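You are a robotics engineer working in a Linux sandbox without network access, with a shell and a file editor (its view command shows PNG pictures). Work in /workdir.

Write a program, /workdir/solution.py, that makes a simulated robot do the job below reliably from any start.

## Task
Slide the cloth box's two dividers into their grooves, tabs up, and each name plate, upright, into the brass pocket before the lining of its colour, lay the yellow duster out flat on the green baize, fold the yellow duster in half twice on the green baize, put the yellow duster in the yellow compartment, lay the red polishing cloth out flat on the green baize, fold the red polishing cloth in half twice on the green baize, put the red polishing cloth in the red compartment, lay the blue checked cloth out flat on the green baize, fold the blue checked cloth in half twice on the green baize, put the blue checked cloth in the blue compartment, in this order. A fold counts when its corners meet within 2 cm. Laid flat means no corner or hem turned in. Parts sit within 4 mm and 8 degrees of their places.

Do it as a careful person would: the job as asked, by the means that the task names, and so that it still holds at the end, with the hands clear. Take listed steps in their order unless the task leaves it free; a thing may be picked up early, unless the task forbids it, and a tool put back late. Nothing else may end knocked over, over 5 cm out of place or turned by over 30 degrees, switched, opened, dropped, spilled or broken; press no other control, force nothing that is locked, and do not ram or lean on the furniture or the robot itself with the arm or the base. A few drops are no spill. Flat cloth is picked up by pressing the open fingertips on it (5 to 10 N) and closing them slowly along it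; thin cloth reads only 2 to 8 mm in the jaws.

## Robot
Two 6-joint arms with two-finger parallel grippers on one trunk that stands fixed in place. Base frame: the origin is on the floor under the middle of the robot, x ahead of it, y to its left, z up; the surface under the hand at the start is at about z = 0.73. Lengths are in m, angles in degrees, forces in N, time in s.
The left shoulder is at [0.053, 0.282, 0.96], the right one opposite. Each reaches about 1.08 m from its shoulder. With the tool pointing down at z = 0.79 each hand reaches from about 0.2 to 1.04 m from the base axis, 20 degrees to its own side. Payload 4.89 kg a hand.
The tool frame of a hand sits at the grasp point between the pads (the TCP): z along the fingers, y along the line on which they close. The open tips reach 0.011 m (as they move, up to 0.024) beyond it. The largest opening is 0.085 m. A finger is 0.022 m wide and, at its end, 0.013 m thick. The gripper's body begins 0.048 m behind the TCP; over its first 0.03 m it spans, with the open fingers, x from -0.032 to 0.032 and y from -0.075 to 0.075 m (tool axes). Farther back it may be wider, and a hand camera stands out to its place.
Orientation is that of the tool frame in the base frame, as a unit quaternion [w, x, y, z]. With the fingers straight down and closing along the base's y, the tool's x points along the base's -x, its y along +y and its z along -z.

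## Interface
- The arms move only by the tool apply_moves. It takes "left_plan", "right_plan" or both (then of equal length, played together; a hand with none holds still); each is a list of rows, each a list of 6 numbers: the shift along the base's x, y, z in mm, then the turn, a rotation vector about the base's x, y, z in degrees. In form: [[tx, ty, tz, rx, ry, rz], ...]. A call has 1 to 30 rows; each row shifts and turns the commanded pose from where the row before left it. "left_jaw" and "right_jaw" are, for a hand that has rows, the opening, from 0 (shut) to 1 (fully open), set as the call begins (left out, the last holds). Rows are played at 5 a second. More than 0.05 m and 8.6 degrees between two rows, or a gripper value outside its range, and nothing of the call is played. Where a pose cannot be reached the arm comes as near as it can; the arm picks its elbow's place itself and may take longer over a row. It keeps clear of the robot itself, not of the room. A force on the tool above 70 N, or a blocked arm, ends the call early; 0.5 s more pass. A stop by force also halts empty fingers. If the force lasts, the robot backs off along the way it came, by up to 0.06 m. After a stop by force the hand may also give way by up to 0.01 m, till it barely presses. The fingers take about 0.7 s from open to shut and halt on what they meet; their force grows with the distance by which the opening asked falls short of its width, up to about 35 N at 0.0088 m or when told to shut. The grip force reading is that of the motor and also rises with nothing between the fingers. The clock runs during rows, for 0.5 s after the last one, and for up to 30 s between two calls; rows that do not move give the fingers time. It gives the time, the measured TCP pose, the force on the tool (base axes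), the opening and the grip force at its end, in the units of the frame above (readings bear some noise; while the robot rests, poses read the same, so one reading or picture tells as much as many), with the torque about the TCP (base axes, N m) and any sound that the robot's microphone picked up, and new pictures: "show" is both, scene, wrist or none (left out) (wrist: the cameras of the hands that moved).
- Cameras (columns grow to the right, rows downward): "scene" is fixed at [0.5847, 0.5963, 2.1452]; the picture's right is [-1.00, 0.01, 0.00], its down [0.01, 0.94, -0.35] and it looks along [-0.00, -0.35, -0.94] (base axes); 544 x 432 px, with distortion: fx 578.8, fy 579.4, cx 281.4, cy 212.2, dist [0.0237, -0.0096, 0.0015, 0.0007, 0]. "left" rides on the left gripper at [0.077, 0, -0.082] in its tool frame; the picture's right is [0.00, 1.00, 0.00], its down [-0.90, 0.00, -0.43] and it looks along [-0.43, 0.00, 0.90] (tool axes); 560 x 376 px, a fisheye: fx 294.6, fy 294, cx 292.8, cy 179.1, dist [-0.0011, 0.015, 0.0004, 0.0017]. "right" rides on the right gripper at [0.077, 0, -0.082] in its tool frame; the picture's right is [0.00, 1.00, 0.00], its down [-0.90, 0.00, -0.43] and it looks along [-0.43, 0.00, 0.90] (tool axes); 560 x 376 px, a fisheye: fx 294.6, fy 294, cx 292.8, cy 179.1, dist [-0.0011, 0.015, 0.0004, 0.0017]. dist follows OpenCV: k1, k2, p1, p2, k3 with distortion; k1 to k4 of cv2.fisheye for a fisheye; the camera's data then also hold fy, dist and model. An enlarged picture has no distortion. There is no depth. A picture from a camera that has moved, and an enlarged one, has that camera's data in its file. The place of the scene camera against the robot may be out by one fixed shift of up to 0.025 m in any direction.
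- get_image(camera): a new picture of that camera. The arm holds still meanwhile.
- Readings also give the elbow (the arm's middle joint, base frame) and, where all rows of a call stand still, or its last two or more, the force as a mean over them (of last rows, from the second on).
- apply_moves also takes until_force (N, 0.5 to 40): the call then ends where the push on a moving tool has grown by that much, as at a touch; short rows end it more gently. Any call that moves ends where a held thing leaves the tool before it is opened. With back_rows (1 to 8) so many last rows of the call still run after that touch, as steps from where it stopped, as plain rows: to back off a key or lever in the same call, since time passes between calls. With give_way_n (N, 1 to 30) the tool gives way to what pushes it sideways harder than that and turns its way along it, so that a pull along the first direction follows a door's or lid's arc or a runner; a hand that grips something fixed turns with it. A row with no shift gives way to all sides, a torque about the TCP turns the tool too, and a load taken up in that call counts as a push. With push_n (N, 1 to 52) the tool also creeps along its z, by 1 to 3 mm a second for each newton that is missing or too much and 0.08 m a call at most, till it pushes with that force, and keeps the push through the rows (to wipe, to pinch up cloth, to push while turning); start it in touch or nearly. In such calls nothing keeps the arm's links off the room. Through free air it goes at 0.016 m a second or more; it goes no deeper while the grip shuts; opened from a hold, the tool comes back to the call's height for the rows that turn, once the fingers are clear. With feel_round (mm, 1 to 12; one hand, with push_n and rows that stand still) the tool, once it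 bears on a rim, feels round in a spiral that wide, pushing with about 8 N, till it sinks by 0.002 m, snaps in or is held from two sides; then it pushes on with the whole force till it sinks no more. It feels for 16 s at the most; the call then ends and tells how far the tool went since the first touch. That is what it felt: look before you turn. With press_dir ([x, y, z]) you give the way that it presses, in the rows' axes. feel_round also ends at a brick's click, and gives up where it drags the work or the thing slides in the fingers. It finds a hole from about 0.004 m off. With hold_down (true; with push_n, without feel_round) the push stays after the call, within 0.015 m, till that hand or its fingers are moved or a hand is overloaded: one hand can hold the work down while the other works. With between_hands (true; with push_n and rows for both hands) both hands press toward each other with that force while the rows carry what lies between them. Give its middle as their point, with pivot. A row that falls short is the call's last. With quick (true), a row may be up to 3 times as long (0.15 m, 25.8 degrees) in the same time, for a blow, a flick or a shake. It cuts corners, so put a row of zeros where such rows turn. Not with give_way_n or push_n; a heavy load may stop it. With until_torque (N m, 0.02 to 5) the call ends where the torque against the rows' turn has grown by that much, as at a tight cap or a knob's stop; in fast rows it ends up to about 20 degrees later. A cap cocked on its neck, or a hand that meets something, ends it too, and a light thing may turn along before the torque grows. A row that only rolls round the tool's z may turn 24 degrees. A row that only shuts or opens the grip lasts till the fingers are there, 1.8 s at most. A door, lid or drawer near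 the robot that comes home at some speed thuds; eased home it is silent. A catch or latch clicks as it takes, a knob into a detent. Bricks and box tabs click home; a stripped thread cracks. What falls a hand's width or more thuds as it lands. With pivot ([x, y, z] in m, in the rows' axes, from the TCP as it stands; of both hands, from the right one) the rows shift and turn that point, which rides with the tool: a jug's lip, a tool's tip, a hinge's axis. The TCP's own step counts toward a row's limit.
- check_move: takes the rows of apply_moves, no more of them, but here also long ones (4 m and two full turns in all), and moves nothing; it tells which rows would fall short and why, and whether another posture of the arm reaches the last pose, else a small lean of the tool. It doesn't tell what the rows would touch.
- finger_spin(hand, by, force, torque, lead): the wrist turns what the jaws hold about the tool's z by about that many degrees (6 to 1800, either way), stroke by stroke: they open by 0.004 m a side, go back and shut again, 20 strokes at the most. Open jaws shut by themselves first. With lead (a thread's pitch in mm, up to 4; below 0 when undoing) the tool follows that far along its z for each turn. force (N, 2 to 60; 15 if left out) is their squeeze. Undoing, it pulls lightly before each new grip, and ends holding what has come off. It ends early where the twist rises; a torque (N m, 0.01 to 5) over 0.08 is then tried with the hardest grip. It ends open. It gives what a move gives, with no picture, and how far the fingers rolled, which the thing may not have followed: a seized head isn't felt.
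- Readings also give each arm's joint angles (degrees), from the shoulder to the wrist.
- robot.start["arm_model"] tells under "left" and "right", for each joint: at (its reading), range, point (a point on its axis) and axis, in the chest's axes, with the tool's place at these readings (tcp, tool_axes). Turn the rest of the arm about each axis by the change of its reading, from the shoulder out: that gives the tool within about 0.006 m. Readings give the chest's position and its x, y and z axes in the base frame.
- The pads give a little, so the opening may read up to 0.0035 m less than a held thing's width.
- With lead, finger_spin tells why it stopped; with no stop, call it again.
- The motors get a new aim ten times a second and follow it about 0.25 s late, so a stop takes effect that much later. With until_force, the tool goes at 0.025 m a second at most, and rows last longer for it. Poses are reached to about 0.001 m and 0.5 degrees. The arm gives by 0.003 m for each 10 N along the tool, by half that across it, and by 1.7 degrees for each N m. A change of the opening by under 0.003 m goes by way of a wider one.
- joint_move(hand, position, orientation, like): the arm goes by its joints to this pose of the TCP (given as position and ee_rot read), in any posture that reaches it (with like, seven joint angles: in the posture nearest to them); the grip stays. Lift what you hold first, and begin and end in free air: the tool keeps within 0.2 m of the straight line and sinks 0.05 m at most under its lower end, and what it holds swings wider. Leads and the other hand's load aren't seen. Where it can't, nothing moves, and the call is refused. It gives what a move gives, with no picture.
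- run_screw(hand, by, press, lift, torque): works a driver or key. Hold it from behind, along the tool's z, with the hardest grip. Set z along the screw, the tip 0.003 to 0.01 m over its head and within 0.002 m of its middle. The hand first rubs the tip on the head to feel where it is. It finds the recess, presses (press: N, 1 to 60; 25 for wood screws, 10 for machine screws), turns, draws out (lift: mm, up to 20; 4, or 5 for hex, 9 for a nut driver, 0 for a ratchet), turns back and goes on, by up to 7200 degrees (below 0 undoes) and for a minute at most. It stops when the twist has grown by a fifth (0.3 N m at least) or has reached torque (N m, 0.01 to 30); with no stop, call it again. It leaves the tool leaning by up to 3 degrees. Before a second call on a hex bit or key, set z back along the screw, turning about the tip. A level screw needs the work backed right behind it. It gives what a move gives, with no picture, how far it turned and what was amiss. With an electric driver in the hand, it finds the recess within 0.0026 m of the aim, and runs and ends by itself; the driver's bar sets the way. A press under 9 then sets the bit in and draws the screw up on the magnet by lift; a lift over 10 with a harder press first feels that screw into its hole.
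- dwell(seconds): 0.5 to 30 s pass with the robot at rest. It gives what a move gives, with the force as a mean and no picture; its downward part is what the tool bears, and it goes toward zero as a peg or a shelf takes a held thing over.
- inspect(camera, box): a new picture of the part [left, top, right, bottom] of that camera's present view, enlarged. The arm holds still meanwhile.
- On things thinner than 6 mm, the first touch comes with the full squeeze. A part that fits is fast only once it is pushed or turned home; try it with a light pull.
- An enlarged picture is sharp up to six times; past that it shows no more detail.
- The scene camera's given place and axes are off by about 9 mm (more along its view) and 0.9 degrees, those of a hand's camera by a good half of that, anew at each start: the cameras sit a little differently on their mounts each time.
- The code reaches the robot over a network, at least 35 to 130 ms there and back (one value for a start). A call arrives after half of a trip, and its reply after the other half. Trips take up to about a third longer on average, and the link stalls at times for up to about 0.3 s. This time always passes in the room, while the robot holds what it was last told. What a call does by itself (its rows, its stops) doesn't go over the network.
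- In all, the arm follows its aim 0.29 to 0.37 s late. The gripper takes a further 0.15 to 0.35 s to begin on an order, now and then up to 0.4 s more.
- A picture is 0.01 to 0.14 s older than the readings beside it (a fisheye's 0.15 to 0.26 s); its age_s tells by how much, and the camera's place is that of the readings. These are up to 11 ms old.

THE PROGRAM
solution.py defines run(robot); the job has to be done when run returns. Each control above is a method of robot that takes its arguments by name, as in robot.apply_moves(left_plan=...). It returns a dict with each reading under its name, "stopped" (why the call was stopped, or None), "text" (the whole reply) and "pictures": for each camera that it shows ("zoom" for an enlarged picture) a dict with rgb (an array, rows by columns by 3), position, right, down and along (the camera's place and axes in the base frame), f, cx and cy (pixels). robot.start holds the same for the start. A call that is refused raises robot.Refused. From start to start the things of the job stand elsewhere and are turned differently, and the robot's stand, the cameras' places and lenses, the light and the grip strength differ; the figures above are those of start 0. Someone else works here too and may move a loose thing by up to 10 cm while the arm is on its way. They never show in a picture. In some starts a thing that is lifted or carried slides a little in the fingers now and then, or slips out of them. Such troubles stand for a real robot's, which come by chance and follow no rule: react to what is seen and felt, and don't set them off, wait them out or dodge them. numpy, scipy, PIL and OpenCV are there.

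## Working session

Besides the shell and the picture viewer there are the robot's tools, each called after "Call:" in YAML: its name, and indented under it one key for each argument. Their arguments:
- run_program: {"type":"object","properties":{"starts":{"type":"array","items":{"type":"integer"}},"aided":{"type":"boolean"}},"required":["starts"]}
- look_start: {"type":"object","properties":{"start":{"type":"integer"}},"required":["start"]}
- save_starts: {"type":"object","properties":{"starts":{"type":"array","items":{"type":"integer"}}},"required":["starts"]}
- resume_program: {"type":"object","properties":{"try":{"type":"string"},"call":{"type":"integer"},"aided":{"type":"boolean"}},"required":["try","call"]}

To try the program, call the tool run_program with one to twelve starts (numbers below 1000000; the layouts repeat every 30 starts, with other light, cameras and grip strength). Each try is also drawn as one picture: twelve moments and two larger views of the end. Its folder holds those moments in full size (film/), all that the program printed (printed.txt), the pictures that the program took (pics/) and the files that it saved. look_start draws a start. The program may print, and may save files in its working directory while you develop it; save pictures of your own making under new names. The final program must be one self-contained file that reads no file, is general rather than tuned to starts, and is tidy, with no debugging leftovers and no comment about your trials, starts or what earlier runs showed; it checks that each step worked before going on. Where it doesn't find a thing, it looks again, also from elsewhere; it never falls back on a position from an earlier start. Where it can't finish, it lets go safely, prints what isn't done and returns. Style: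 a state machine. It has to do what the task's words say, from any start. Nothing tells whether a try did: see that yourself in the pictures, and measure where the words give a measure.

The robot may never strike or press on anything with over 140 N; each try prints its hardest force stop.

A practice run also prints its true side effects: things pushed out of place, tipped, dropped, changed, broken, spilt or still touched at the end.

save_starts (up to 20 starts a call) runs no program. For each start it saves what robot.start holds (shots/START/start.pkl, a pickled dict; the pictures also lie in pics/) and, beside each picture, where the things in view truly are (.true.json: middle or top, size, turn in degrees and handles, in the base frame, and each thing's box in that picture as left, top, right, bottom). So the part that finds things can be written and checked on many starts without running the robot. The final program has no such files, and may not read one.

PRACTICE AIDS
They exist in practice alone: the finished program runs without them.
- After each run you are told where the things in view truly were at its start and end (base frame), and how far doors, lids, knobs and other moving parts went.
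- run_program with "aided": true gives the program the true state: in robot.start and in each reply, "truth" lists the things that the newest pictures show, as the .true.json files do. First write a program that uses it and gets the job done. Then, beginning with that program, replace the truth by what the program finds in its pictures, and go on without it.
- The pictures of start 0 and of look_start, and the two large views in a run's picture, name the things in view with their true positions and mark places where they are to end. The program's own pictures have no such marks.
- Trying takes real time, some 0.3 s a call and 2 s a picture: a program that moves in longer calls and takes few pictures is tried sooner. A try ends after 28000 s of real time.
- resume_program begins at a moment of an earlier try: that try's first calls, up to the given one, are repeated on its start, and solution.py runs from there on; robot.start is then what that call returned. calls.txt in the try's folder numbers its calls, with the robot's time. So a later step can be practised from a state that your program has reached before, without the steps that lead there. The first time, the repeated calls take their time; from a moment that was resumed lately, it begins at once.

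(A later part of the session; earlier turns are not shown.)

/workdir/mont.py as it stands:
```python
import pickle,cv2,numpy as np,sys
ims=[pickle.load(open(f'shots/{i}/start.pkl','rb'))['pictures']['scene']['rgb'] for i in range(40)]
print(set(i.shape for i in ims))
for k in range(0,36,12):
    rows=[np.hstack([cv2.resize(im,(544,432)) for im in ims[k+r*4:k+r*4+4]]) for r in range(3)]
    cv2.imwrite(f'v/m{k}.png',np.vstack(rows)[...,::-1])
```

Call:
run_program:
  starts: [2,4,7,16,19,21,28,27,11,17,3,26]
  aided: true

```text
start 2: the program ran to its end; ended at 452 s after 308 calls; force stops 0; side effects: none; picture: runs/028_start2/film.png
truly, at the start (base frame, m): cloth box middle [0.83, -0.139, 0.755], turned -88.0 degrees; divider middle [0.765, -0.483, 0.768], turned -87.0 degrees; divider middle [0.767, -0.527, 0.768], turned -87.0 degrees; red name plate middle [0.522, -0.473, 0.766], turned -104.0 degrees; yellow name plate middle [0.568, -0.485, 0.766], turned -104.0 degrees; blue name plate middle [0.475, -0.462, 0.766], turned -104.0 degrees; yellow duster middle [0.49, 0.344, 0.746]; green baize top [0.568, -0.06, 0.73], turned -90.0 degrees; yellow compartment top [0.837, -0.139, 0.736], turned -88.0 degrees; red polishing cloth middle [0.8, 0.322, 0.746]; red compartment top [0.83, 0.037, 0.736], turned -88.0 degrees; blue checked cloth middle [0.563, -0.331, 0.746]; blue compartment top [0.845, -0.315, 0.736], turned -88.0 degrees; plate block middle [0.522, -0.473, 0.74], turned -104.0 degrees; slotted block middle [0.766, -0.505, 0.74], turned -87.0 degrees
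truly, at the end (base frame, m): cloth box middle [0.833, -0.139, 0.755], turned -87.0 degrees; divider middle [0.765, -0.483, 0.768], turned -87.0 degrees; divider middle [0.767, -0.527, 0.768], turned -87.0 degrees; red name plate middle [0.729, 0.032, 0.769], turned -87.0 degrees; yellow name plate middle [0.738, -0.145, 0.769], turned -86.0 degrees; blue name plate middle [0.746, -0.321, 0.769], turned -87.0 degrees; yellow duster middle [0.49, 0.344, 0.746]; green baize top [0.568, -0.06, 0.73], turned -90.0 degrees; yellow compartment top [0.84, -0.139, 0.736], turned -87.0 degrees; red polishing cloth middle [0.8, 0.322, 0.746]; red compartment top [0.83, 0.037, 0.736], turned -87.0 degrees; blue checked cloth middle [0.562, -0.331, 0.746]; blue compartment top [0.85, -0.314, 0.736], turned -87.0 degrees; slotted block middle [0.766, -0.505, 0.74], turned -87.0 degrees; plate block middle [0.522, -0.473, 0.74], turned -104.0 degrees
truly, parts that move: door lever turns from 0 (shut) to 40 (open) degrees: -0 at the start, -0 to -0 on the way, -0 at the end
INSERT: the yellow name plate did not go in
INSERT: the red name plate did not go in
INSERT: the right hand did not get where it was sent
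PRESS: the blue name plate is not home in its seat
PICK_UP: the blue name plate was not picked up
PICK_UP: the blue name plate was not picked up

start 4: the program ran to its end; ended at 462 s after 324 calls; force stops 0; side effects: none; picture: runs/028_start4/film.png
truly, at the start (base frame, m): cloth box middle [0.788, 0.026, 0.755], turned -91.0 degrees; divider middle [0.673, -0.308, 0.768], turned -101.0 degrees; divider middle [0.664, -0.351, 0.768], turned -101.0 degrees; red name plate middle [0.452, -0.309, 0.766], turned -79.0 degrees; yellow name plate middle [0.499, -0.3, 0.766], turned -79.0 degrees; blue name plate middle [0.405, -0.318, 0.766], turned -79.0 degrees; yellow duster middle [0.457, 0.5, 0.747]; green baize top [0.517, 0.09, 0.73], turned -90.0 degrees; yellow compartment top [0.794, 0.026, 0.736], turned -91.0 degrees; red polishing cloth middle [0.738, 0.412, 0.746]; red compartment top [0.796, 0.202, 0.736], turned -91.0 degrees; blue checked cloth middle [0.511, -0.19, 0.748]; blue compartment top [0.792, -0.15, 0.736], turned -91.0 degrees; slotted block middle [0.668, -0.33, 0.74], turned -101.0 degrees; plate block middle [0.452, -0.309, 0.74], turned -79.0 degrees
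truly, at the end (base frame, m): cloth box middle [0.795, 0.031, 0.755], turned -89.0 degrees; divider middle [0.803, -0.057, 0.769], turned -90.0 degrees; divider middle [0.664, -0.351, 0.768], turned -101.0 degrees; red name plate middle [0.698, 0.206, 0.769], turned -89.0 degrees; yellow name plate middle [0.7, 0.03, 0.769], turned -89.0 degrees; blue name plate middle [0.703, -0.162, 0.78], turned -88.0 degrees; yellow duster middle [0.457, 0.5, 0.747]; green baize top [0.517, 0.09, 0.73], turned -90.0 degrees; yellow compartment top [0.802, 0.031, 0.736], turned -89.0 degrees; red polishing cloth middle [0.738, 0.412, 0.746]; red compartment top [0.8, 0.207, 0.736], turned -89.0 degrees; blue checked cloth middle [0.511, -0.19, 0.748]; blue compartment top [0.804, -0.145, 0.736], turned -89.0 degrees; plate block middle [0.451, -0.309, 0.74], turned -79.0 degrees; slotted block middle [0.668, -0.33, 0.74], turned -101.0 degrees
truly, parts that move: door lever turns from 0 (shut) to 40 (open) degrees: -0 at the start, -0 to -0 on the way, -0 at the end
INSERT: the yellow name plate did not go in
INSERT: the red name plate did not go in
INSERT: the left hand did not get where it was sent
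PICK_UP: the hand met something on its way down to the blue name plate
PICK_UP: the blue name plate was not picked up
PICK_UP: the blue name plate was not picked up
PICK_UP: the hand met something on its way down to the blue name plate
PICK_UP: the hand met something on its way down to the blue name plate
INSERT: the first divider did not go in

start 7: the program ran to its end; ended at 451 s after 299 calls; force stops 0; side effects: rouge cloth is still touched; picture: runs/028_start7/film.png
truly, at the start (base frame, m): cloth box middle [0.906, -0.059, 0.755], turned 91.0 degrees; divider middle [0.808, -0.385, 0.768], turned -91.0 degrees; divider middle [0.808, -0.429, 0.768], turned -91.0 degrees; red name plate middle [0.608, -0.37, 0.766], turned -94.0 degrees; yellow name plate middle [0.656, -0.374, 0.766], turned -94.0 degrees; blue name plate middle [0.56, -0.367, 0.766], turned -94.0 degrees; yellow duster middle [0.623, 0.388, 0.745]; green baize top [0.667, 0.04, 0.73], turned -90.0 degrees; yellow compartment top [0.899, -0.059, 0.736], turned 91.0 degrees; red polishing cloth middle [0.91, 0.385, 0.747]; red compartment top [0.904, -0.235, 0.736], turned 91.0 degrees; blue checked cloth middle [0.654, -0.219, 0.747]; blue compartment top [0.895, 0.117, 0.736], turned 91.0 degrees; plate block middle [0.608, -0.37, 0.74], turned -94.0 degrees; slotted block middle [0.808, -0.407, 0.74], turned -91.0 degrees
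truly, at the end (base frame, m): cloth box middle [0.906, -0.059, 0.755], turned 91.0 degrees; divider middle [0.808, -0.385, 0.768], turned -91.0 degrees; divider middle [0.808, -0.429, 0.768], turned -91.0 degrees; red name plate middle [1.008, -0.246, 0.78], turned -87.0 degrees; yellow name plate middle [0.637, 0.0, 0.732], turned -90.0 degrees; blue name plate middle [0.56, -0.367, 0.766], turned -94.0 degrees; yellow duster middle [0.623, 0.388, 0.745]; green baize top [0.667, 0.04, 0.73], turned -90.0 degrees; yellow compartment top [0.899, -0.059, 0.736], turned 91.0 degrees; red polishing cloth middle [0.912, 0.402, 0.75]; red compartment top [0.903, -0.235, 0.736], turned 91.0 degrees; blue checked cloth middle [0.654, -0.219, 0.747]; blue compartment top [0.895, 0.117, 0.736], turned 91.0 degrees; plate block middle [0.608, -0.37, 0.74], turned -94.0 degrees; slotted block middle [0.808, -0.407, 0.74], turned -91.0 degrees
truly, parts that move: door lever turns from 0 (shut) to 40 (open) degrees: -0 at the start, -0 to -0 on the way, -0 at the end
PICK_UP: the yellow name plate was not picked up
INSERT: the right hand did not get where it was sent
PICK_UP: the red name plate was not picked up

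start 16: the program ran to its end; ended at 466 s after 307 calls; force stops 0; side effects: yellow plate is still touched; picture: runs/028_start16/film.png
truly, at the start (base frame, m): cloth box middle [0.851, -0.037, 0.755], turned 90.0 degrees; divider middle [0.782, -0.424, 0.768], turned -92.0 degrees; divider middle [0.78, -0.468, 0.768], turned -92.0 degrees; red name plate middle [0.545, -0.385, 0.766], turned -95.0 degrees; yellow name plate middle [0.593, -0.388, 0.766], turned -95.0 degrees; blue name plate middle [0.498, -0.381, 0.766], turned -95.0 degrees; yellow duster middle [0.578, 0.392, 0.748]; green baize top [0.618, -0.01, 0.73], turned -90.0 degrees; yellow compartment top [0.845, -0.037, 0.736], turned 90.0 degrees; red polishing cloth middle [0.847, 0.361, 0.748]; red compartment top [0.844, -0.213, 0.736], turned 90.0 degrees; blue checked cloth middle [0.604, -0.269, 0.747]; blue compartment top [0.845, 0.139, 0.736], turned 90.0 degrees; slotted block middle [0.781, -0.446, 0.74], turned -92.0 degrees; plate block middle [0.545, -0.385, 0.74], turned -95.0 degrees
truly, at the end (base frame, m): cloth box middle [0.851, -0.037, 0.755], turned 90.0 degrees; divider middle [0.782, -0.424, 0.768], turned -92.0 degrees; divider middle [0.78, -0.468, 0.768], turned -92.0 degrees; red name plate middle [0.587, -0.005, 0.775], turned -1.0 degrees; yellow name plate middle [0.589, -0.006, 0.771], turned -91.0 degrees; blue name plate middle [0.498, -0.381, 0.766], turned -95.0 degrees; yellow duster middle [0.578, 0.392, 0.748]; green baize top [0.618, -0.01, 0.73], turned -90.0 degrees; yellow compartment top [0.845, -0.037, 0.736], turned 90.0 degrees; red polishing cloth middle [0.847, 0.361, 0.748]; red compartment top [0.844, -0.213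, 0.736], turned 90.0 degrees; blue checked cloth middle [0.604, -0.269, 0.747]; blue compartment top [0.845, 0.139, 0.736], turned 90.0 degrees; plate block middle [0.545, -0.386, 0.74], turned -95.0 degrees
truly, parts that move: door lever turns from 0 (shut) to 40 (open) degrees: -0 at the start, -0 to -0 on the way, -0 at the end
LAY_DOWN: the right hand did not get where it was sent
INSERT: the left hand did not get where it was sent
PICK_UP: the red name plate was not picked up
PICK_UP: the red name plate was not picked up

start 19: the program ran to its end; ended at 460 s after 326 calls; force stops 0; side effects: rouge cloth on the floor; divider1 is still touched; picture: runs/028_start19/film.png
truly, at the start (base frame, m): cloth box middle [0.93, -0.136, 0.755], turned -89.0 degrees; divider middle [0.881, -0.455, 0.768], turned -97.0 degrees; divider middle [0.875, -0.498, 0.768], turned -97.0 degrees; red name plate middle [0.632, -0.492, 0.766], turned -68.0 degrees; yellow name plate middle [0.677, -0.474, 0.766], turned -68.0 degrees; blue name plate middle [0.588, -0.51, 0.766], turned -68.0 degrees; yellow duster middle [0.639, 0.279, 0.748]; green baize top [0.668, -0.06, 0.73], turned -90.0 degrees; yellow compartment top [0.937, -0.136, 0.736], turned -89.0 degrees; red polishing cloth middle [0.909, 0.285, 0.746]; red compartment top [0.934, 0.04, 0.736], turned -89.0 degrees; blue checked cloth middle [0.696, -0.344, 0.745]; blue compartment top [0.941, -0.312, 0.736], turned -89.0 degrees; plate block middle [0.632, -0.492, 0.74], turned -68.0 degrees; slotted block middle [0.878, -0.476, 0.74], turned -97.0 degrees
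truly, at the end (base frame, m): cloth box middle [0.93, -0.138, 0.755], turned -89.0 degrees; divider middle [0.938, -0.226, 0.769], turned -88.0 degrees; divider middle [0.935, -0.05, 0.769], turned -89.0 degrees; red name plate middle [0.713, -0.281, 0.762], turned -76.0 degrees; yellow name plate middle [0.835, -0.139, 0.769], turned -89.0 degrees; blue name plate middle [0.838, -0.316, 0.769], turned -89.0 degrees; yellow duster middle [0.639, 0.279, 0.748]; green baize top [0.668, -0.06, 0.73], turned -90.0 degrees; yellow compartment top [0.937, -0.138, 0.736], turned -89.0 degrees; red compartment top [0.933, 0.038, 0.736], turned -89.0 degrees; blue checked cloth middle [0.696, -0.344, 0.745]; blue compartment top [0.941, -0.314, 0.736], turned -89.0 degrees; slotted block middle [0.878, -0.478, 0.74], turned -96.0 degrees
truly, parts that move: door lever turns from 0 (shut) to 40 (open) degrees: -0 at the start, -0 to -0 on the way, -0 at the end
INSERT: the right hand did not get where it was sent
PICK_UP: the red name plate was not picked up
PICK_UP: the red name plate was not picked up
PICK_UP: the red name plate was not picked up
PICK_UP: the red name plate was not picked up
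PICK_UP: the red name plate was not picked up
PICK_UP: the red name plate was not picked up
PICK_UP: the red name plate was not picked up
INSERT: the first divider did not go in
INSERT: the second divider did not go in

start 21: the program ran to its end; ended at 456 s after 339 calls; force stops 0; side effects: none; picture: runs/028_start21/film.png
truly, at the start (base frame, m): cloth box middle [0.882, -0.029, 0.755], turned -92.0 degrees; divider middle [0.812, -0.336, 0.768], turned -91.0 degrees; divider middle [0.812, -0.38, 0.768], turned -91.0 degrees; red name plate middle [0.567, -0.383, 0.766], turned -63.0 degrees; yellow name plate middle [0.609, -0.361, 0.766], turned -63.0 degrees; blue name plate middle [0.524, -0.405, 0.766], turned -63.0 degrees; yellow duster middle [0.589, 0.404, 0.744]; green baize top [0.618, 0.04, 0.73], turned -90.0 degrees; yellow compartment top [0.888, -0.029, 0.736], turned -92.0 degrees; red polishing cloth middle [0.862, 0.422, 0.745]; red compartment top [0.893, 0.147, 0.736], turned -92.0 degrees; blue checked cloth middle [0.59, -0.245, 0.749]; blue compartment top [0.884, -0.205, 0.736], turned -92.0 degrees; plate block middle [0.567, -0.383, 0.74], turned -63.0 degrees
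truly, at the end (base frame, m): cloth box middle [0.887, -0.001, 0.755], turned -92.0 degrees; divider middle [0.89, -0.089, 0.769], turned -92.0 degrees; divider middle [0.898, 0.087, 0.769], turned -92.0 degrees; red name plate middle [0.57, -0.379, 0.766], turned -63.0 degrees; yellow name plate middle [0.588, -0.293, 0.748], turned -135.0 degrees; blue name plate middle [0.526, -0.403, 0.766], turned -63.0 degrees; yellow duster middle [0.589, 0.404, 0.744]; green baize top [0.618, 0.04, 0.73], turned -90.0 degrees; yellow compartment top [0.894, -0.002, 0.736], turned -92.0 degrees; red polishing cloth middle [0.862, 0.422, 0.745]; red compartment top [0.901, 0.174, 0.736], turned -92.0 degrees; blue checked cloth middle [0.592, -0.244, 0.744]; blue compartment top [0.886, -0.177, 0.736], turned -92.0 degrees; plate block middle [0.568, -0.381, 0.74], turned -63.0 degrees; slotted block middle [0.812, -0.358, 0.74], turned -91.0 degrees
truly, parts that move: door lever turns from 0 (shut) to 40 (open) degrees: -0 at the start, -0 to -0 on the way, -0 at the end
INSERT: the first divider did not go in
INSERT: the second divider did not go in
INSERT: the right hand did not get where it was sent
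PICK_UP: the hand met something on its way down to the yellow name plate
PICK_UP: the yellow name plate was not picked up
PICK_UP: the hand met something on its way down to the yellow name plate
PICK_UP: the hand met something on its way down to the yellow name plate
PICK_UP: the hand met something on its way down to the yellow name plate
PICK_UP: the hand met something on its way down to the yellow name plate
PICK_UP: the yellow name plate was not picked up
TAKE: the hand met something on its way down to the red name plate
TAKE: the hand met something on its way down to the red name plate
PICK_UP: there is no room to get at the red name plate

start 28: the program ran to its end; ended at 311 s after 216 calls; force stops 0; side effects: none; picture: runs/028_start28/film.png
truly, at the start (base frame, m): cloth box middle [0.76, -0.083, 0.755], turned -84.0 degrees; divider middle [0.736, -0.43, 0.768], turned -91.0 degrees; divider middle [0.735, -0.474, 0.768], turned -91.0 degrees; red name plate middle [0.54, -0.439, 0.766], turned -96.0 degrees; yellow name plate middle [0.588, -0.444, 0.766], turned -96.0 degrees; blue name plate middle [0.492, -0.434, 0.766], turned -96.0 degrees; yellow duster middle [0.484, 0.405, 0.745]; green baize top [0.517, -0.01, 0.73], turned -90.0 degrees; yellow compartment top [0.767, -0.082, 0.736], turned -84.0 degrees; red polishing cloth middle [0.74, 0.354, 0.746]; red compartment top [0.748, 0.093, 0.736], turned -84.0 degrees; blue checked cloth middle [0.504, -0.269, 0.747]; blue compartment top [0.787, -0.257, 0.736], turned -84.0 degrees; plate block middle [0.54, -0.439, 0.74], turned -96.0 degrees; slotted block middle [0.736, -0.452, 0.74], turned -91.0 degrees
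truly, at the end (base frame, m): cloth box middle [0.76, -0.083, 0.755], turned -84.0 degrees; divider middle [0.777, -0.17, 0.769], turned -84.0 degrees; divider middle [0.757, 0.006, 0.769], turned -84.0 degrees; red name plate middle [0.646, 0.081, 0.769], turned 96.0 degrees; yellow name plate middle [0.667, -0.093, 0.769], turned -84.0 degrees; blue name plate middle [0.685, -0.268, 0.769], turned -84.0 degrees; yellow duster middle [0.484, 0.405, 0.745]; green baize top [0.517, -0.01, 0.73], turned -90.0 degrees; yellow compartment top [0.767, -0.082, 0.736], turned -84.0 degrees; red polishing cloth middle [0.74, 0.354, 0.746]; red compartment top [0.747, 0.093, 0.736], turned -84.0 degrees; blue checked cloth middle [0.504, -0.262, 0.741]; blue compartment top [0.787, -0.257, 0.736], turned -84.0 degrees; plate block middle [0.54, -0.439, 0.74], turned -97.0 degrees; slotted block middle [0.736, -0.452, 0.74], turned -91.0 degrees
INSERT: the right hand did not get where it was sent
INSERT: the first divider did not go in
INSERT: the right hand did not get where it was sent

start 27: the program ran to its end; ended at 453 s after 293 calls; force stops 0; side effects: rouge cloth is still touched; picture: runs/028_start27/film.png
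truly, at the start (base frame, m): cloth box middle [0.883, -0.072, 0.755], turned -88.0 degrees; divider middle [0.838, -0.425, 0.768], turned -83.0 degrees; divider middle [0.843, -0.469, 0.768], turned -83.0 degrees; red name plate middle [0.636, -0.42, 0.766], turned -55.0 degrees; yellow name plate middle [0.675, -0.393, 0.766], turned -55.0 degrees; blue name plate middle [0.597, -0.448, 0.766], turned -55.0 degrees; yellow duster middle [0.552, 0.397, 0.745]; green baize top [0.618, -0.01, 0.73], turned -90.0 degrees; yellow compartment top [0.89, -0.072, 0.736], turned -88.0 degrees; red polishing cloth middle [0.836, 0.317, 0.747]; red compartment top [0.882, 0.104, 0.736], turned -88.0 degrees; blue checked cloth middle [0.634, -0.297, 0.748]; blue compartment top [0.897, -0.248, 0.736], turned -88.0 degrees; plate block middle [0.636, -0.42, 0.74], turned -55.0 degrees; slotted block middle [0.84, -0.447, 0.74], turned -83.0 degrees
truly, at the end (base frame, m): cloth box middle [0.884, -0.074, 0.755], turned -87.0 degrees; divider middle [0.887, 0.015, 0.769], turned 93.0 degrees; divider middle [0.895, -0.161, 0.769], turned -87.0 degrees; red name plate middle [0.739, 0.235, 0.732], turned 122.0 degrees; yellow name plate middle [0.788, -0.079, 0.769], turned -87.0 degrees; blue name plate middle [0.596, -0.449, 0.766], turned -54.0 degrees; yellow duster middle [0.552, 0.397, 0.745]; green baize top [0.618, -0.01, 0.73], turned -90.0 degrees; yellow compartment top [0.891, -0.074, 0.736], turned -87.0 degrees; red polishing cloth middle [0.837, 0.302, 0.751]; red compartment top [0.882, 0.102, 0.736], turned -87.0 degrees; blue checked cloth middle [0.634, -0.297, 0.748]; blue compartment top [0.9, -0.249, 0.736], turned -87.0 degrees; plate block middle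 [0.635, -0.421, 0.74], turned -54.0 degrees; slotted block middle [0.84, -0.447, 0.74], turned -83.0 degrees
truly, parts that move: door lever turns from 0 (shut) to 40 (open) degrees: -0 at the start, -0 to -0 on the way, -0 at the end
INSERT: the right hand did not get where it was sent
INSERT: the second divider did not go in
INSERT: the right hand did not get where it was sent
PICK_UP: the red name plate was not picked up

start 11: the program ran to its end; ended at 454 s after 304 calls; force stops 0; side effects: divider0 is still touched; picture: runs/028_start11/film.png
truly, at the start (base frame, m): cloth box middle [0.727, -0.144, 0.755], turned -89.0 degrees; divider middle [0.623, -0.469, 0.768], turned -87.0 degrees; divider middle [0.626, -0.513, 0.768], turned -87.0 degrees; red name plate middle [0.403, -0.461, 0.766], turned -73.0 degrees; yellow name plate middle [0.449, -0.447, 0.766], turned -73.0 degrees; blue name plate middle [0.357, -0.474, 0.766], turned -73.0 degrees; yellow duster middle [0.433, 0.346, 0.744]; green baize top [0.467, -0.06, 0.73], turned -90.0 degrees; yellow compartment top [0.734, -0.144, 0.736], turned -89.0 degrees; red polishing cloth middle [0.692, 0.239, 0.745]; red compartment top [0.73, 0.032, 0.736], turned -89.0 degrees; blue checked cloth middle [0.454, -0.337, 0.747]; blue compartment top [0.737, -0.32, 0.736], turned -89.0 degrees; slotted block middle [0.625, -0.491, 0.74], turned -87.0 degrees; plate block middle [0.403, -0.461, 0.74], turned -73.0 degrees
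truly, at the end (base frame, m): cloth box middle [0.723, -0.146, 0.755], turned -89.0 degrees; divider middle [0.624, -0.469, 0.793], turned -87.0 degrees; divider middle [0.73, -0.234, 0.769], turned -89.0 degrees; red name plate middle [0.625, 0.029, 0.769], turned -89.0 degrees; yellow name plate middle [0.627, -0.147, 0.769], turned -89.0 degrees; blue name plate middle [0.629, -0.323, 0.769], turned -89.0 degrees; yellow duster middle [0.433, 0.346, 0.744]; green baize top [0.467, -0.06, 0.73], turned -90.0 degrees; yellow compartment top [0.729, -0.146, 0.736], turned -89.0 degrees; red polishing cloth middle [0.692, 0.239, 0.745]; red compartment top [0.727, 0.03, 0.736], turned -89.0 degrees; blue checked cloth middle [0.454, -0.337, 0.747]; blue compartment top [0.731, -0.322, 0.736], turned -89.0 degrees; slotted block middle [0.624, -0.491, 0.74], turned -87.0 degrees; plate block middle [0.401, -0.461, 0.74], turned -73.0 degrees; door lever middle [0.872, 0.661, 1.021], turned to -0.0 degrees (shut 0.0, open 40.0)
truly, parts that move: door lever turns from 0 (shut) to 40 (open) degrees: -0 at the start, -0 to -0 on the way, -0 at the end
INSERT: the yellow name plate did not go in
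INSERT: the right hand did not get where it was sent
PICK_UP: the red name plate was not picked up
INSERT: the red name plate did not go in
INSERT: the right hand did not get where it was sent
INSERT: the first divider did not go in

start 17: the program ran to its end; ended at 452 s after 299 calls; force stops 0; side effects: none; picture: runs/028_start17/film.png
truly, at the start (base frame, m): cloth box middle [0.893, -0.195, 0.755], turned -90.0 degrees; divider middle [0.764, -0.514, 0.768], turned -90.0 degrees; divider middle [0.764, -0.558, 0.768], turned -90.0 degrees; red name plate middle [0.567, -0.511, 0.766], turned -97.0 degrees; yellow name plate middle [0.615, -0.516, 0.766], turned -97.0 degrees; blue name plate middle [0.52, -0.505, 0.766], turned -97.0 degrees; yellow duster middle [0.563, 0.276, 0.746]; green baize top [0.618, -0.11, 0.73], turned -90.0 degrees; yellow compartment top [0.899, -0.195, 0.736], turned -90.0 degrees; red polishing cloth middle [0.852, 0.211, 0.747]; red compartment top [0.899, -0.019, 0.736], turned -90.0 degrees; blue checked cloth middle [0.612, -0.402, 0.745]; blue compartment top [0.899, -0.371, 0.736], turned -90.0 degrees; plate block middle [0.567, -0.511, 0.74], turned -97.0 degrees; slotted block middle [0.764, -0.536, 0.74], turned -90.0 degrees
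truly, at the end (base frame, m): cloth box middle [0.882, -0.194, 0.755], turned -91.0 degrees; divider middle [0.887, -0.281, 0.769], turned -91.0 degrees; divider middle [0.89, -0.106, 0.769], turned -91.0 degrees; red name plate middle [0.789, -0.017, 0.769], turned -91.0 degrees; yellow name plate middle [0.786, -0.193, 0.769], turned -91.0 degrees; blue name plate middle [0.784, -0.368, 0.769], turned -91.0 degrees; yellow duster middle [0.563, 0.276, 0.746]; green baize top [0.618, -0.11, 0.73], turned -90.0 degrees; yellow compartment top [0.889, -0.194, 0.736], turned -91.0 degrees; red polishing cloth middle [0.852, 0.211, 0.747]; red compartment top [0.891, -0.018, 0.736], turned -91.0 degrees; blue checked cloth middle [0.612, -0.402, 0.745]; blue compartment top [0.886, -0.37, 0.736], turned -91.0 degrees
truly, parts that move: door lever turns from 0 (shut) to 40 (open) degrees: -0 at the start, -0 to -0 on the way, -0 at the end
INSERT: the right hand did not get where it was sent
PRESS: the yellow name plate is not home in its seat
GAUGE: the yellow name plate was not made out in the hand
INSERT: the yellow name plate did not go in
INSERT: the red name plate did not go in
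INSERT: the right hand did not get where it was sent
INSERT: the second divider did not go in

start 3: the program ran to its end; ended at 454 s after 312 calls; force stops 0; side effects: red plate is still touched; picture: runs/028_start3/film.png
truly, at the start (base frame, m): cloth box middle [0.737, 0.276, 0.755], turned -90.0 degrees; divider middle [0.615, -0.05, 0.768], turned -96.0 degrees; divider middle [0.611, -0.094, 0.768], turned -96.0 degrees; red name plate middle [0.41, -0.113, 0.766], turned -92.0 degrees; yellow name plate middle [0.458, -0.114, 0.766], turned -92.0 degrees; blue name plate middle [0.362, -0.111, 0.766], turned -92.0 degrees; yellow duster middle [0.438, 0.699, 0.744]; green baize top [0.467, 0.34, 0.73], turned -90.0 degrees; yellow compartment top [0.744, 0.276, 0.736], turned -90.0 degrees; red polishing cloth middle [0.695, 0.666, 0.749]; red compartment top [0.745, 0.452, 0.736], turned -90.0 degrees; blue checked cloth middle [0.478, 0.039, 0.749]; blue compartment top [0.744, 0.1, 0.736], turned -90.0 degrees; slotted block middle [0.613, -0.072, 0.74], turned -96.0 degrees; plate block middle [0.41, -0.113, 0.74], turned -92.0 degrees
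truly, at the end (base frame, m): cloth box middle [0.737, 0.274, 0.755], turned -90.0 degrees; divider middle [0.744, 0.362, 0.769], turned -90.0 degrees; divider middle [0.659, -0.026, 0.747], turned -96.0 degrees; red name plate middle [0.642, 0.45, 0.769], turned -90.0 degrees; yellow name plate middle [0.641, 0.274, 0.769], turned -90.0 degrees; blue name plate middle [0.359, -0.11, 0.766], turned -93.0 degrees; yellow duster middle [0.438, 0.699, 0.744]; yellow compartment top [0.743, 0.274, 0.736], turned -90.0 degrees; red polishing cloth middle [0.695, 0.666, 0.749]; red compartment top [0.744, 0.45, 0.736], turned -90.0 degrees; blue checked cloth middle [0.478, 0.039, 0.749]; blue compartment top [0.742, 0.098, 0.736], turned -90.0 degrees
truly, parts that move: door lever turns from 0 (shut) to 40 (open) degrees: -0 at the start, -0 to -0 on the way, -0 at the end
INSERT: the left hand did not get where it was sent
INSERT: the left hand did not get where it was sent
PICK_UP: there is no room to get at the second divider
PICK_UP: there is no room to get at the second divider
PICK_UP: there is no room to get at the second divider
PICK_UP: there is no room to get at the second divider
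PICK_UP: there is no room to get at the second divider
PICK_UP: there is no room to get at the second divider
PICK_UP: there is no room to get at the second divider
INSERT: the yellow name plate did not go in
INSERT: the left hand did not get where it was sent

start 26: the program ran to its end; ended at 422 s after 282 calls; force stops 0; side effects: none; picture: runs/028_start26/film.png
truly, at the start (base frame, m): cloth box middle [0.828, -0.334, 0.755], turned -93.0 degrees; divider middle [0.751, -0.679, 0.768], turned -93.0 degrees; divider middle [0.748, -0.723, 0.768], turned -93.0 degrees; red name plate middle [0.523, -0.661, 0.766], turned -62.0 degrees; yellow name plate middle [0.566, -0.639, 0.766], turned -62.0 degrees; blue name plate middle [0.481, -0.683, 0.766], turned -62.0 degrees; yellow duster middle [0.501, 0.082, 0.745]; green baize top [0.568, -0.26, 0.73], turned -90.0 degrees; yellow compartment top [0.835, -0.334, 0.736], turned -93.0 degrees; red polishing cloth middle [0.797, 0.087, 0.744]; red compartment top [0.844, -0.159, 0.736], turned -93.0 degrees; blue checked cloth middle [0.578, -0.532, 0.748]; blue compartment top [0.826, -0.51, 0.736], turned -93.0 degrees; plate block middle [0.523, -0.661, 0.74], turned -62.0 degrees; slotted block middle [0.75, -0.701, 0.74], turned -93.0 degrees
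truly, at the end (base frame, m): cloth box middle [0.829, -0.339, 0.755], turned -93.0 degrees; divider middle [0.841, -0.251, 0.769], turned -92.0 degrees; divider middle [0.832, -0.426, 0.769], turned -93.0 degrees; red name plate middle [0.742, -0.158, 0.769], turned -93.0 degrees; yellow name plate middle [0.734, -0.335, 0.769], turned -93.0 degrees; blue name plate middle [0.726, -0.511, 0.769], turned -93.0 degrees; yellow duster middle [0.501, 0.082, 0.745]; green baize top [0.568, -0.26, 0.73], turned -90.0 degrees; yellow compartment top [0.836, -0.339, 0.736], turned -93.0 degrees; red polishing cloth middle [0.797, 0.087, 0.744]; red compartment top [0.844, -0.163, 0.736], turned -93.0 degrees; blue checked cloth middle [0.578, -0.532, 0.748]; blue compartment top [0.828, -0.515, 0.736], turned -93.0 degrees; plate block middle [0.518, -0.663, 0.74], turned -61.0 degrees; slotted block middle [0.749, -0.704, 0.74], turned -93.0 degrees
truly, parts that move: door lever turns from 0 (shut) to 40 (open) degrees: -0 at the start, -0 to -0 on the way, -0 at the end
INSERT: the yellow name plate did not go in
INSERT: the red name plate did not go in
GAUGE: the right hand did not get where it was sent
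INSERT: the first divider did not go in
INSERT: the right hand did not get where it was sent
INSERT: the second divider did not go in
```

```bash
cd /workdir && python3 dev/sumr.py 028
```

```text
2 (t452 r624) 
   yellowpla@14 T I DROP G I P OK@78 
   red napla@78 T I DROP G I P OK@146 
   blue npla@146 T I DROP S w86/25/33/15 (c122 ti0 s4.46 [0,1,0]) U r70F H L S w32/15/86/22 (c143 ti0 s5.58 [0,0,1]) U r70T G I P !c169:PRESS X is not home in its seat! S w13/5/16/14 (c182 ti36 s1.92 [19,-3,-18]) U nudge S w18/10/27/14 (c199 ti76 s1.97 [5,2,17]) U r4F !c205:PICK_UP X was not picked up! S w16/20/23/13 (c218 ti76 s2.29 [4,1,18]) U r4F !c224:PICK_UP X was not picked up! S w15/24/26/20 (c237 ti77 s2.07 [5,2,18]) U r70F H L S w85/18/32/19 (c257 ti0 s4.82 [-1,0,1]) U r70T G I P OK@452
3 (t454 r666) 
   first div@14 T I DROP S (c36 ti86 s1.93 [0,-1,2]) U l6T G I P OK@103 
   seconddiv@103 T I DROP S (c87 ti22 s1.96 [2,0,-2]) U !c87:PICK_UP there is no room to get at X! S (c99 ti23 s1.96 [2,0,-2]) U !c99:PICK_UP there is no room to get at X! S (c111 ti15 s2.25 [2,-3,-5]) U !c111:PICK_UP there is no room to get at X! S (c123 ti23 s1.95 [2,-1,-2]) U !c123:PICK_UP there is no room to get at X! S (c135 ti23 s1.93 [2,-1,-2]) U !c135:PICK_UP there is no room to get at X! S (c147 ti22 s1.96 [2,-1,-3]) U !c147:PICK_UP there is no room to get at X! S (c159 ti12 s2.24 [1,-4,-5]) U !c159:PICK_UP there is no room to get at X! SKIP 
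   yellowpla@254 T I DROP G I P OK@329 
   red napla@329 T I DROP S w84/13/45/16 (c229 ti20 s4.49 [2,1,-2]) U l70F H L S w90/16/45/12 (c249 ti0 s4.56 [0,0,0]) U l70T G I
4 (t462 r665) 
   yellowpla@15 T I DROP G I P OK@89 
   red napla@89 T I DROP G I P OK@161 
   blue npla@161 T I DROP S w19/16/12/23 (c126 ti77 s2.47 [5,-1,7]) U r4F !c130:PICK_UP hand met something on its way down t! S w20/13/12/24 (c143 ti77 s2.49 [6,-1,7]) U r4F !c149:PICK_UP X was not picked up! S w20/10/16/18 (c162 ti37 s2.31 [19,-11,-27]) U nudge S w18/23/13/15 (c179 ti76 s2.51 [5,0,8]) U r4F !c185:PICK_UP X was not picked up! S w21/22/16/24 (c198 ti76 s2.60 [5,-1,7]) U r4F !c202:PICK_UP hand met something on its way down t! S w17/23/11/14 (c215 ti77 s2.47 [6,0,8]) U r70F !c219:PICK_UP hand met something on its way down t! S w3/24/15/16 (c232 ti35 s2.31 [20,-8,-30]) U nudge S w83/18/32/24 (c249 ti83 s2.59 [2,-1,-1]) SKIP 
   first div@394 T I DROP S (c281 ti28 s0.58 [-117,-119,-23]) U nudge
7 (t450 r700) 
   yellowpla@14 T G L S w44/22/93/24 (c41 ti0 s5.15 [0,0,-2]) U r70F H L S w52/21/93/22 (c62 ti0 s5.08 [-1,0,-1]) U l70F SLIP S w94/26/48/21 (c81 ti0 s3.69 [0,1,-1]) U l70F H L S w44/22/94/24 (c102 ti0 s5.08 [0,0,-2]) U l70F H L S w44/22/93/24 (c123 ti0 s5.14 [0,1,-2]) U l70F H L S w48/22/93/21 (c144 ti0 s5.13 [0,0,-1]) U r70F H L S w93/22/51/18 (c165 ti0 s4.97 [0,1,-1]) U r70F H L S w45/22/93/23 (c186 ti0 s5.10 [-1,0,-2]) SKIP 
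   red napla@323 T G I DROP S w64/14/47/21 (c218 ti85 s1.34 [3,1,-3]) U nudge S w67/12/45/20 (c234 ti84 s1.38 [4,-1,-3]) U nudge S w21/23/6/11 (c254 ti18 s1.05 [-108,697,-38]) U l64F !c259:PICK_UP X was not picked up!
11 (t454 r591) 
   yellowpla@14 T I DROP G I P OK@83 
   red napla@83 T I DROP S w23/22/25/29 (c81 ti79 s1.92 [4,1,9]) U l4F !c87:PICK_UP X was not picked up! S w71/19/38/14 (c100 ti89 s1.73 [0,0,0]) U r4T G I !c119:INSERT X did not go in! G I P OK@225 
   blue npla@225 T I DROP S w40/15/35/15 (c168 ti86 s2.34 [1,0,-2]) U r4F H L S w84/17/32/18 (c188 ti0 s5.65 [0,0,-1]) U l70T G I P OK@352 
   first div@352 T I DROP S (c247 ti84 s1.28 [2,-1,-4]) U r6T G I P OK@440 
   seconddiv@440 T
16 (t466 r682) 
   yellowpla@14 T G L DROP S w95/25/45/22 (c42 ti0 s5.14 [0,0,-2]) U l70F H L S w94/25/50/17 (c63 ti0 s5.18 [0,0,-2]) U r70F H L S w94/24/49/18 (c84 ti0 s4.94 [0,0,-2]) U l70F H L S w93/25/49/18 (c105 ti0 s5.09 [0,0,-2]) U l70F H L S w94/28/49/16 (c126 ti0 s5.15 [0,0,-2]) U l70F H L S w94/25/50/17 (c147 ti0 s5.16 [0,0,-2]) U l70F H L S w94/24/50/18 (c168 ti0 s4.95 [0,0,-2]) U r70F H L S w95/27/43/21 (c189 ti0 s5.12 [0,0,-2]) SKIP 
   red napla@330 T G I DROP S w89/18/47/9 (c219 ti0 s4.50 [1,0,-3]) U l64F H L S w90/26/46/10 (c240 ti0 s3.98 [1,-4,-4]) U r64F !c246:PICK_UP X was not picked up! S w89/21/46/10 (c260 ti0 s3.75 [1,-2,-3]) U r64F !c266:PICK_UP X was not picked up!
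17 (t452 r601) 
   yellowpla@14 T I DROP S w69/12/40/29 (c39 ti84 s2.03 [-1,-1,-3]) P !c43:PRESS X is not home in its seat! S w63/29/39/15 (c56 ti85 s1.96 [-1,1,-3]) U r70T G !c65:GAUGE X was not made out in hand! G I !c81:INSERT X did not go in! L S w94/22/50/26 (c97 ti0 s5.06 [0,1,-1]) U r70T G I P OK@206 
   red napla@206 T I DROP G I P OK@271 
   blue npla@271 T I P OK@310 
   first div@310 T I DROP S (c217 ti81 s1.52 [1,-2,0]) U r6T G I P OK@393 
   seconddiv@393 T I DROP S (c277 ti83 s1.50 [0,2,-4]) P OK@452
19 (t460 r957) 
   yellowpla@14 T I P OK@53 
   red napla@53 T I DROP S w28/33/21/10 (c63 ti10 s0.67 [152,513,-20]) U l70F !c69:PICK_UP X was not picked up! S w17/32/24/29 (c83 ti14 s0.96 [128,565,-24]) U l64F !c88:PICK_UP X was not picked up! S w22/17/30/20 (c102 ti11 s2.23 [112,528,-23]) U l70F !c108:PICK_UP X was not picked up! S w29/15/15/22 (c122 ti21 s2.19 [98,540,-13]) U l70F !c127:PICK_UP X was not picked up! S w19/21/24/21 (c141 ti23 s2.19 [95,529,-7]) U l70F !c146:PICK_UP X was not picked up! S w21/23/33/20 (c160 ti14 s2.54 [91,519,-19]) U l70F !c165:PICK_UP X was not picked up! S w16/26/12/15 (c179 ti8 s3.19 [82,514,-18]) U l64F !c184:PICK_UP X was not picked up! SKIP 
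   blue npla@298 T I P OK@336 
   first div@336 T I DROP S (c250 ti87 s1.01 [5,-1,-7]) U r6T G I P OK@430 
   seconddiv@430 T I DROP
21 (t456 r692) 
   first div@14 T I DROP G L S (c58 ti0 s5.22 [1,0,-1]) U l44F H G I P OK@144 
   seconddiv@144 T I DROP S (c126 ti84 s1.39 [2,1,-4]) P OK@201 
   yellowpla@201 T I DROP S w32/17/32/30 (c157 ti73 s1.84 [7,-4,-2]) U r4F !c161:PICK_UP hand met something on its way down t! S w29/40/27/24 (c174 ti74 s1.76 [0,0,-1]) U r64F !c180:PICK_UP X was not picked up! S w29/31/28/20 (c193 ti72 s1.95 [8,4,-9]) U l4F !c197:PICK_UP hand met something on its way down t! S w25/37/36/32 (c210 ti81 s1.99 [6,5,-4]) U l64F !c214:PICK_UP hand met something on its way down t! S w21/36/32/36 (c227 ti79 s1.96 [8,6,-7]) U l4F !c231:PICK_UP hand met something on its way down t! S w24/36/37/34 (c244 ti82 s1.97 [7,6,-6]) U l4F !c248:PICK_UP hand met something on its way down t! S w18/14/45/24 (c261 ti75 s1.89 [7,6,2]) U l64F !c267:PICK_UP X was not picked up! SKIP 
   red napla@405 T !c275:TAKE hand met something on its way down to X! T !c285:TAKE hand met something on its way down to X! S w24/85/25/43 (c298 ti85 s0.66 [1,0,2]) U !c298:PICK_UP there is no room to get at X!
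26 (t422 r577) 
   yellowpla@14 T I DROP S w65/19/44/31 (c43 ti90 s1.78 [3,-4,-6]) P OK@71 
   red napla@71 T I !c68:INSERT X did not go in! DROP G SLIP S w88/18/44/12 (c85 ti88 s1.33 [0,0,3]) P OK@138 
   blue npla@138 T I P OK@175 
   first div@175 T I DROP S (c146 ti81 s1.64 [-2,-1,2]) U r6T G I SLIP S (c169 ti14 s2.70 [1,-1,-1]) U r66F H L S (c188 ti0 s4.41 [-1,-1,0]) U l44F H G I P OK@359 
   seconddiv@359 T I DROP G I P OK@419
27 (t453 r627) 
   first div@14 T I DROP S (c38 ti31 s0.54 [45,-138,-22]) U nudge S (c56 ti35 s0.57 [50,-138,-20]) U nudge S (c73 ti84 s1.93 [2,1,-1]) U r6T G L S (c97 ti0 s5.20 [2,0,-1]) U l44F H G I P OK@222 
   seconddiv@222 T I DROP G L S (c178 ti0 s5.21 [2,0,-1]) U r44F H G I P OK@357 
   yellowpla@357 T I P OK@396 
   red napla@396 T I DROP S w20/28/13/22 (c265 ti7 s1.09 [20,34,-28]) U l70F !c270:PICK_UP X was not picked up!
28 (t311 r440) 
   yellowpla@14 T I P OK@54 
   red napla@54 T I DROP S w87/15/45/14 (c63 ti0 s4.15 [1,1,-3]) U r70T G I P OK@136 
   blue npla@136 T I P OK@174 
   first div@174 T I DROP S (c146 ti81 s1.29 [3,1,-4]) P OK@228 
   seconddiv@228 T I DROP S (c176 ti86 s1.64 [1,-1,1]) U r6T G I P OK@308
```

```bash
cd /workdir && f(){ ls runs/028_start$1/dbg/0$2*found.jpg | head -1; }; python3 dev/mont.py 6 240 240 $(f 2 182) $(f 2 199) $(f 4 126) $(f 4 162) $(f 4 249) $(f 4 281) $(f 21 157) $(f 21 193) $(f 21 298) $(f 3 087) $(f 19 063) $(f 27 038) $(f 27 265) $(f 7 218) $(f 7 254) $(f 11 081) $(f 17 039) $(f 16 219); cat dev/mont.py | head -20
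```

```text
import sys,cv2,numpy as np,re
"""mont.py cols w h files : each picture fitted into a w x h tile, with start and call"""
cols,w,h=map(int,sys.argv[1:4]); T=[]
key=lambda f:(int(re.search(r'start(\d+)',f).group(1)),f)
for f in sorted(sys.argv[4:],key=key):
    im=cv2.imread(f); s=min(w/im.shape[1],h/im.shape[0]); im=cv2.resize(im,None,fx=s,fy=s,interpolation=cv2.INTER_AREA); t=np.zeros((h,w,3),np.uint8); im=im[:h,:w]; t[:im.shape[0],:im.shape[1]]=im
    n=f"{key(f)[0]}:{f.split('/')[-1].split('_')[0].lstrip('0')}"
    cv2.putText(t,n,(2,12),0,0.42,(0,0,0),3); cv2.putText(t,n,(2,12),0,0.42,(255,255,255),1); T.append(t)
while len(T)%cols: T.append(0*T[0])
cv2.imwrite('/workdir/v/a.png',np.vstack([np.hstack(T[i:i+cols]) for i in range(0,len(T),cols)]))
```

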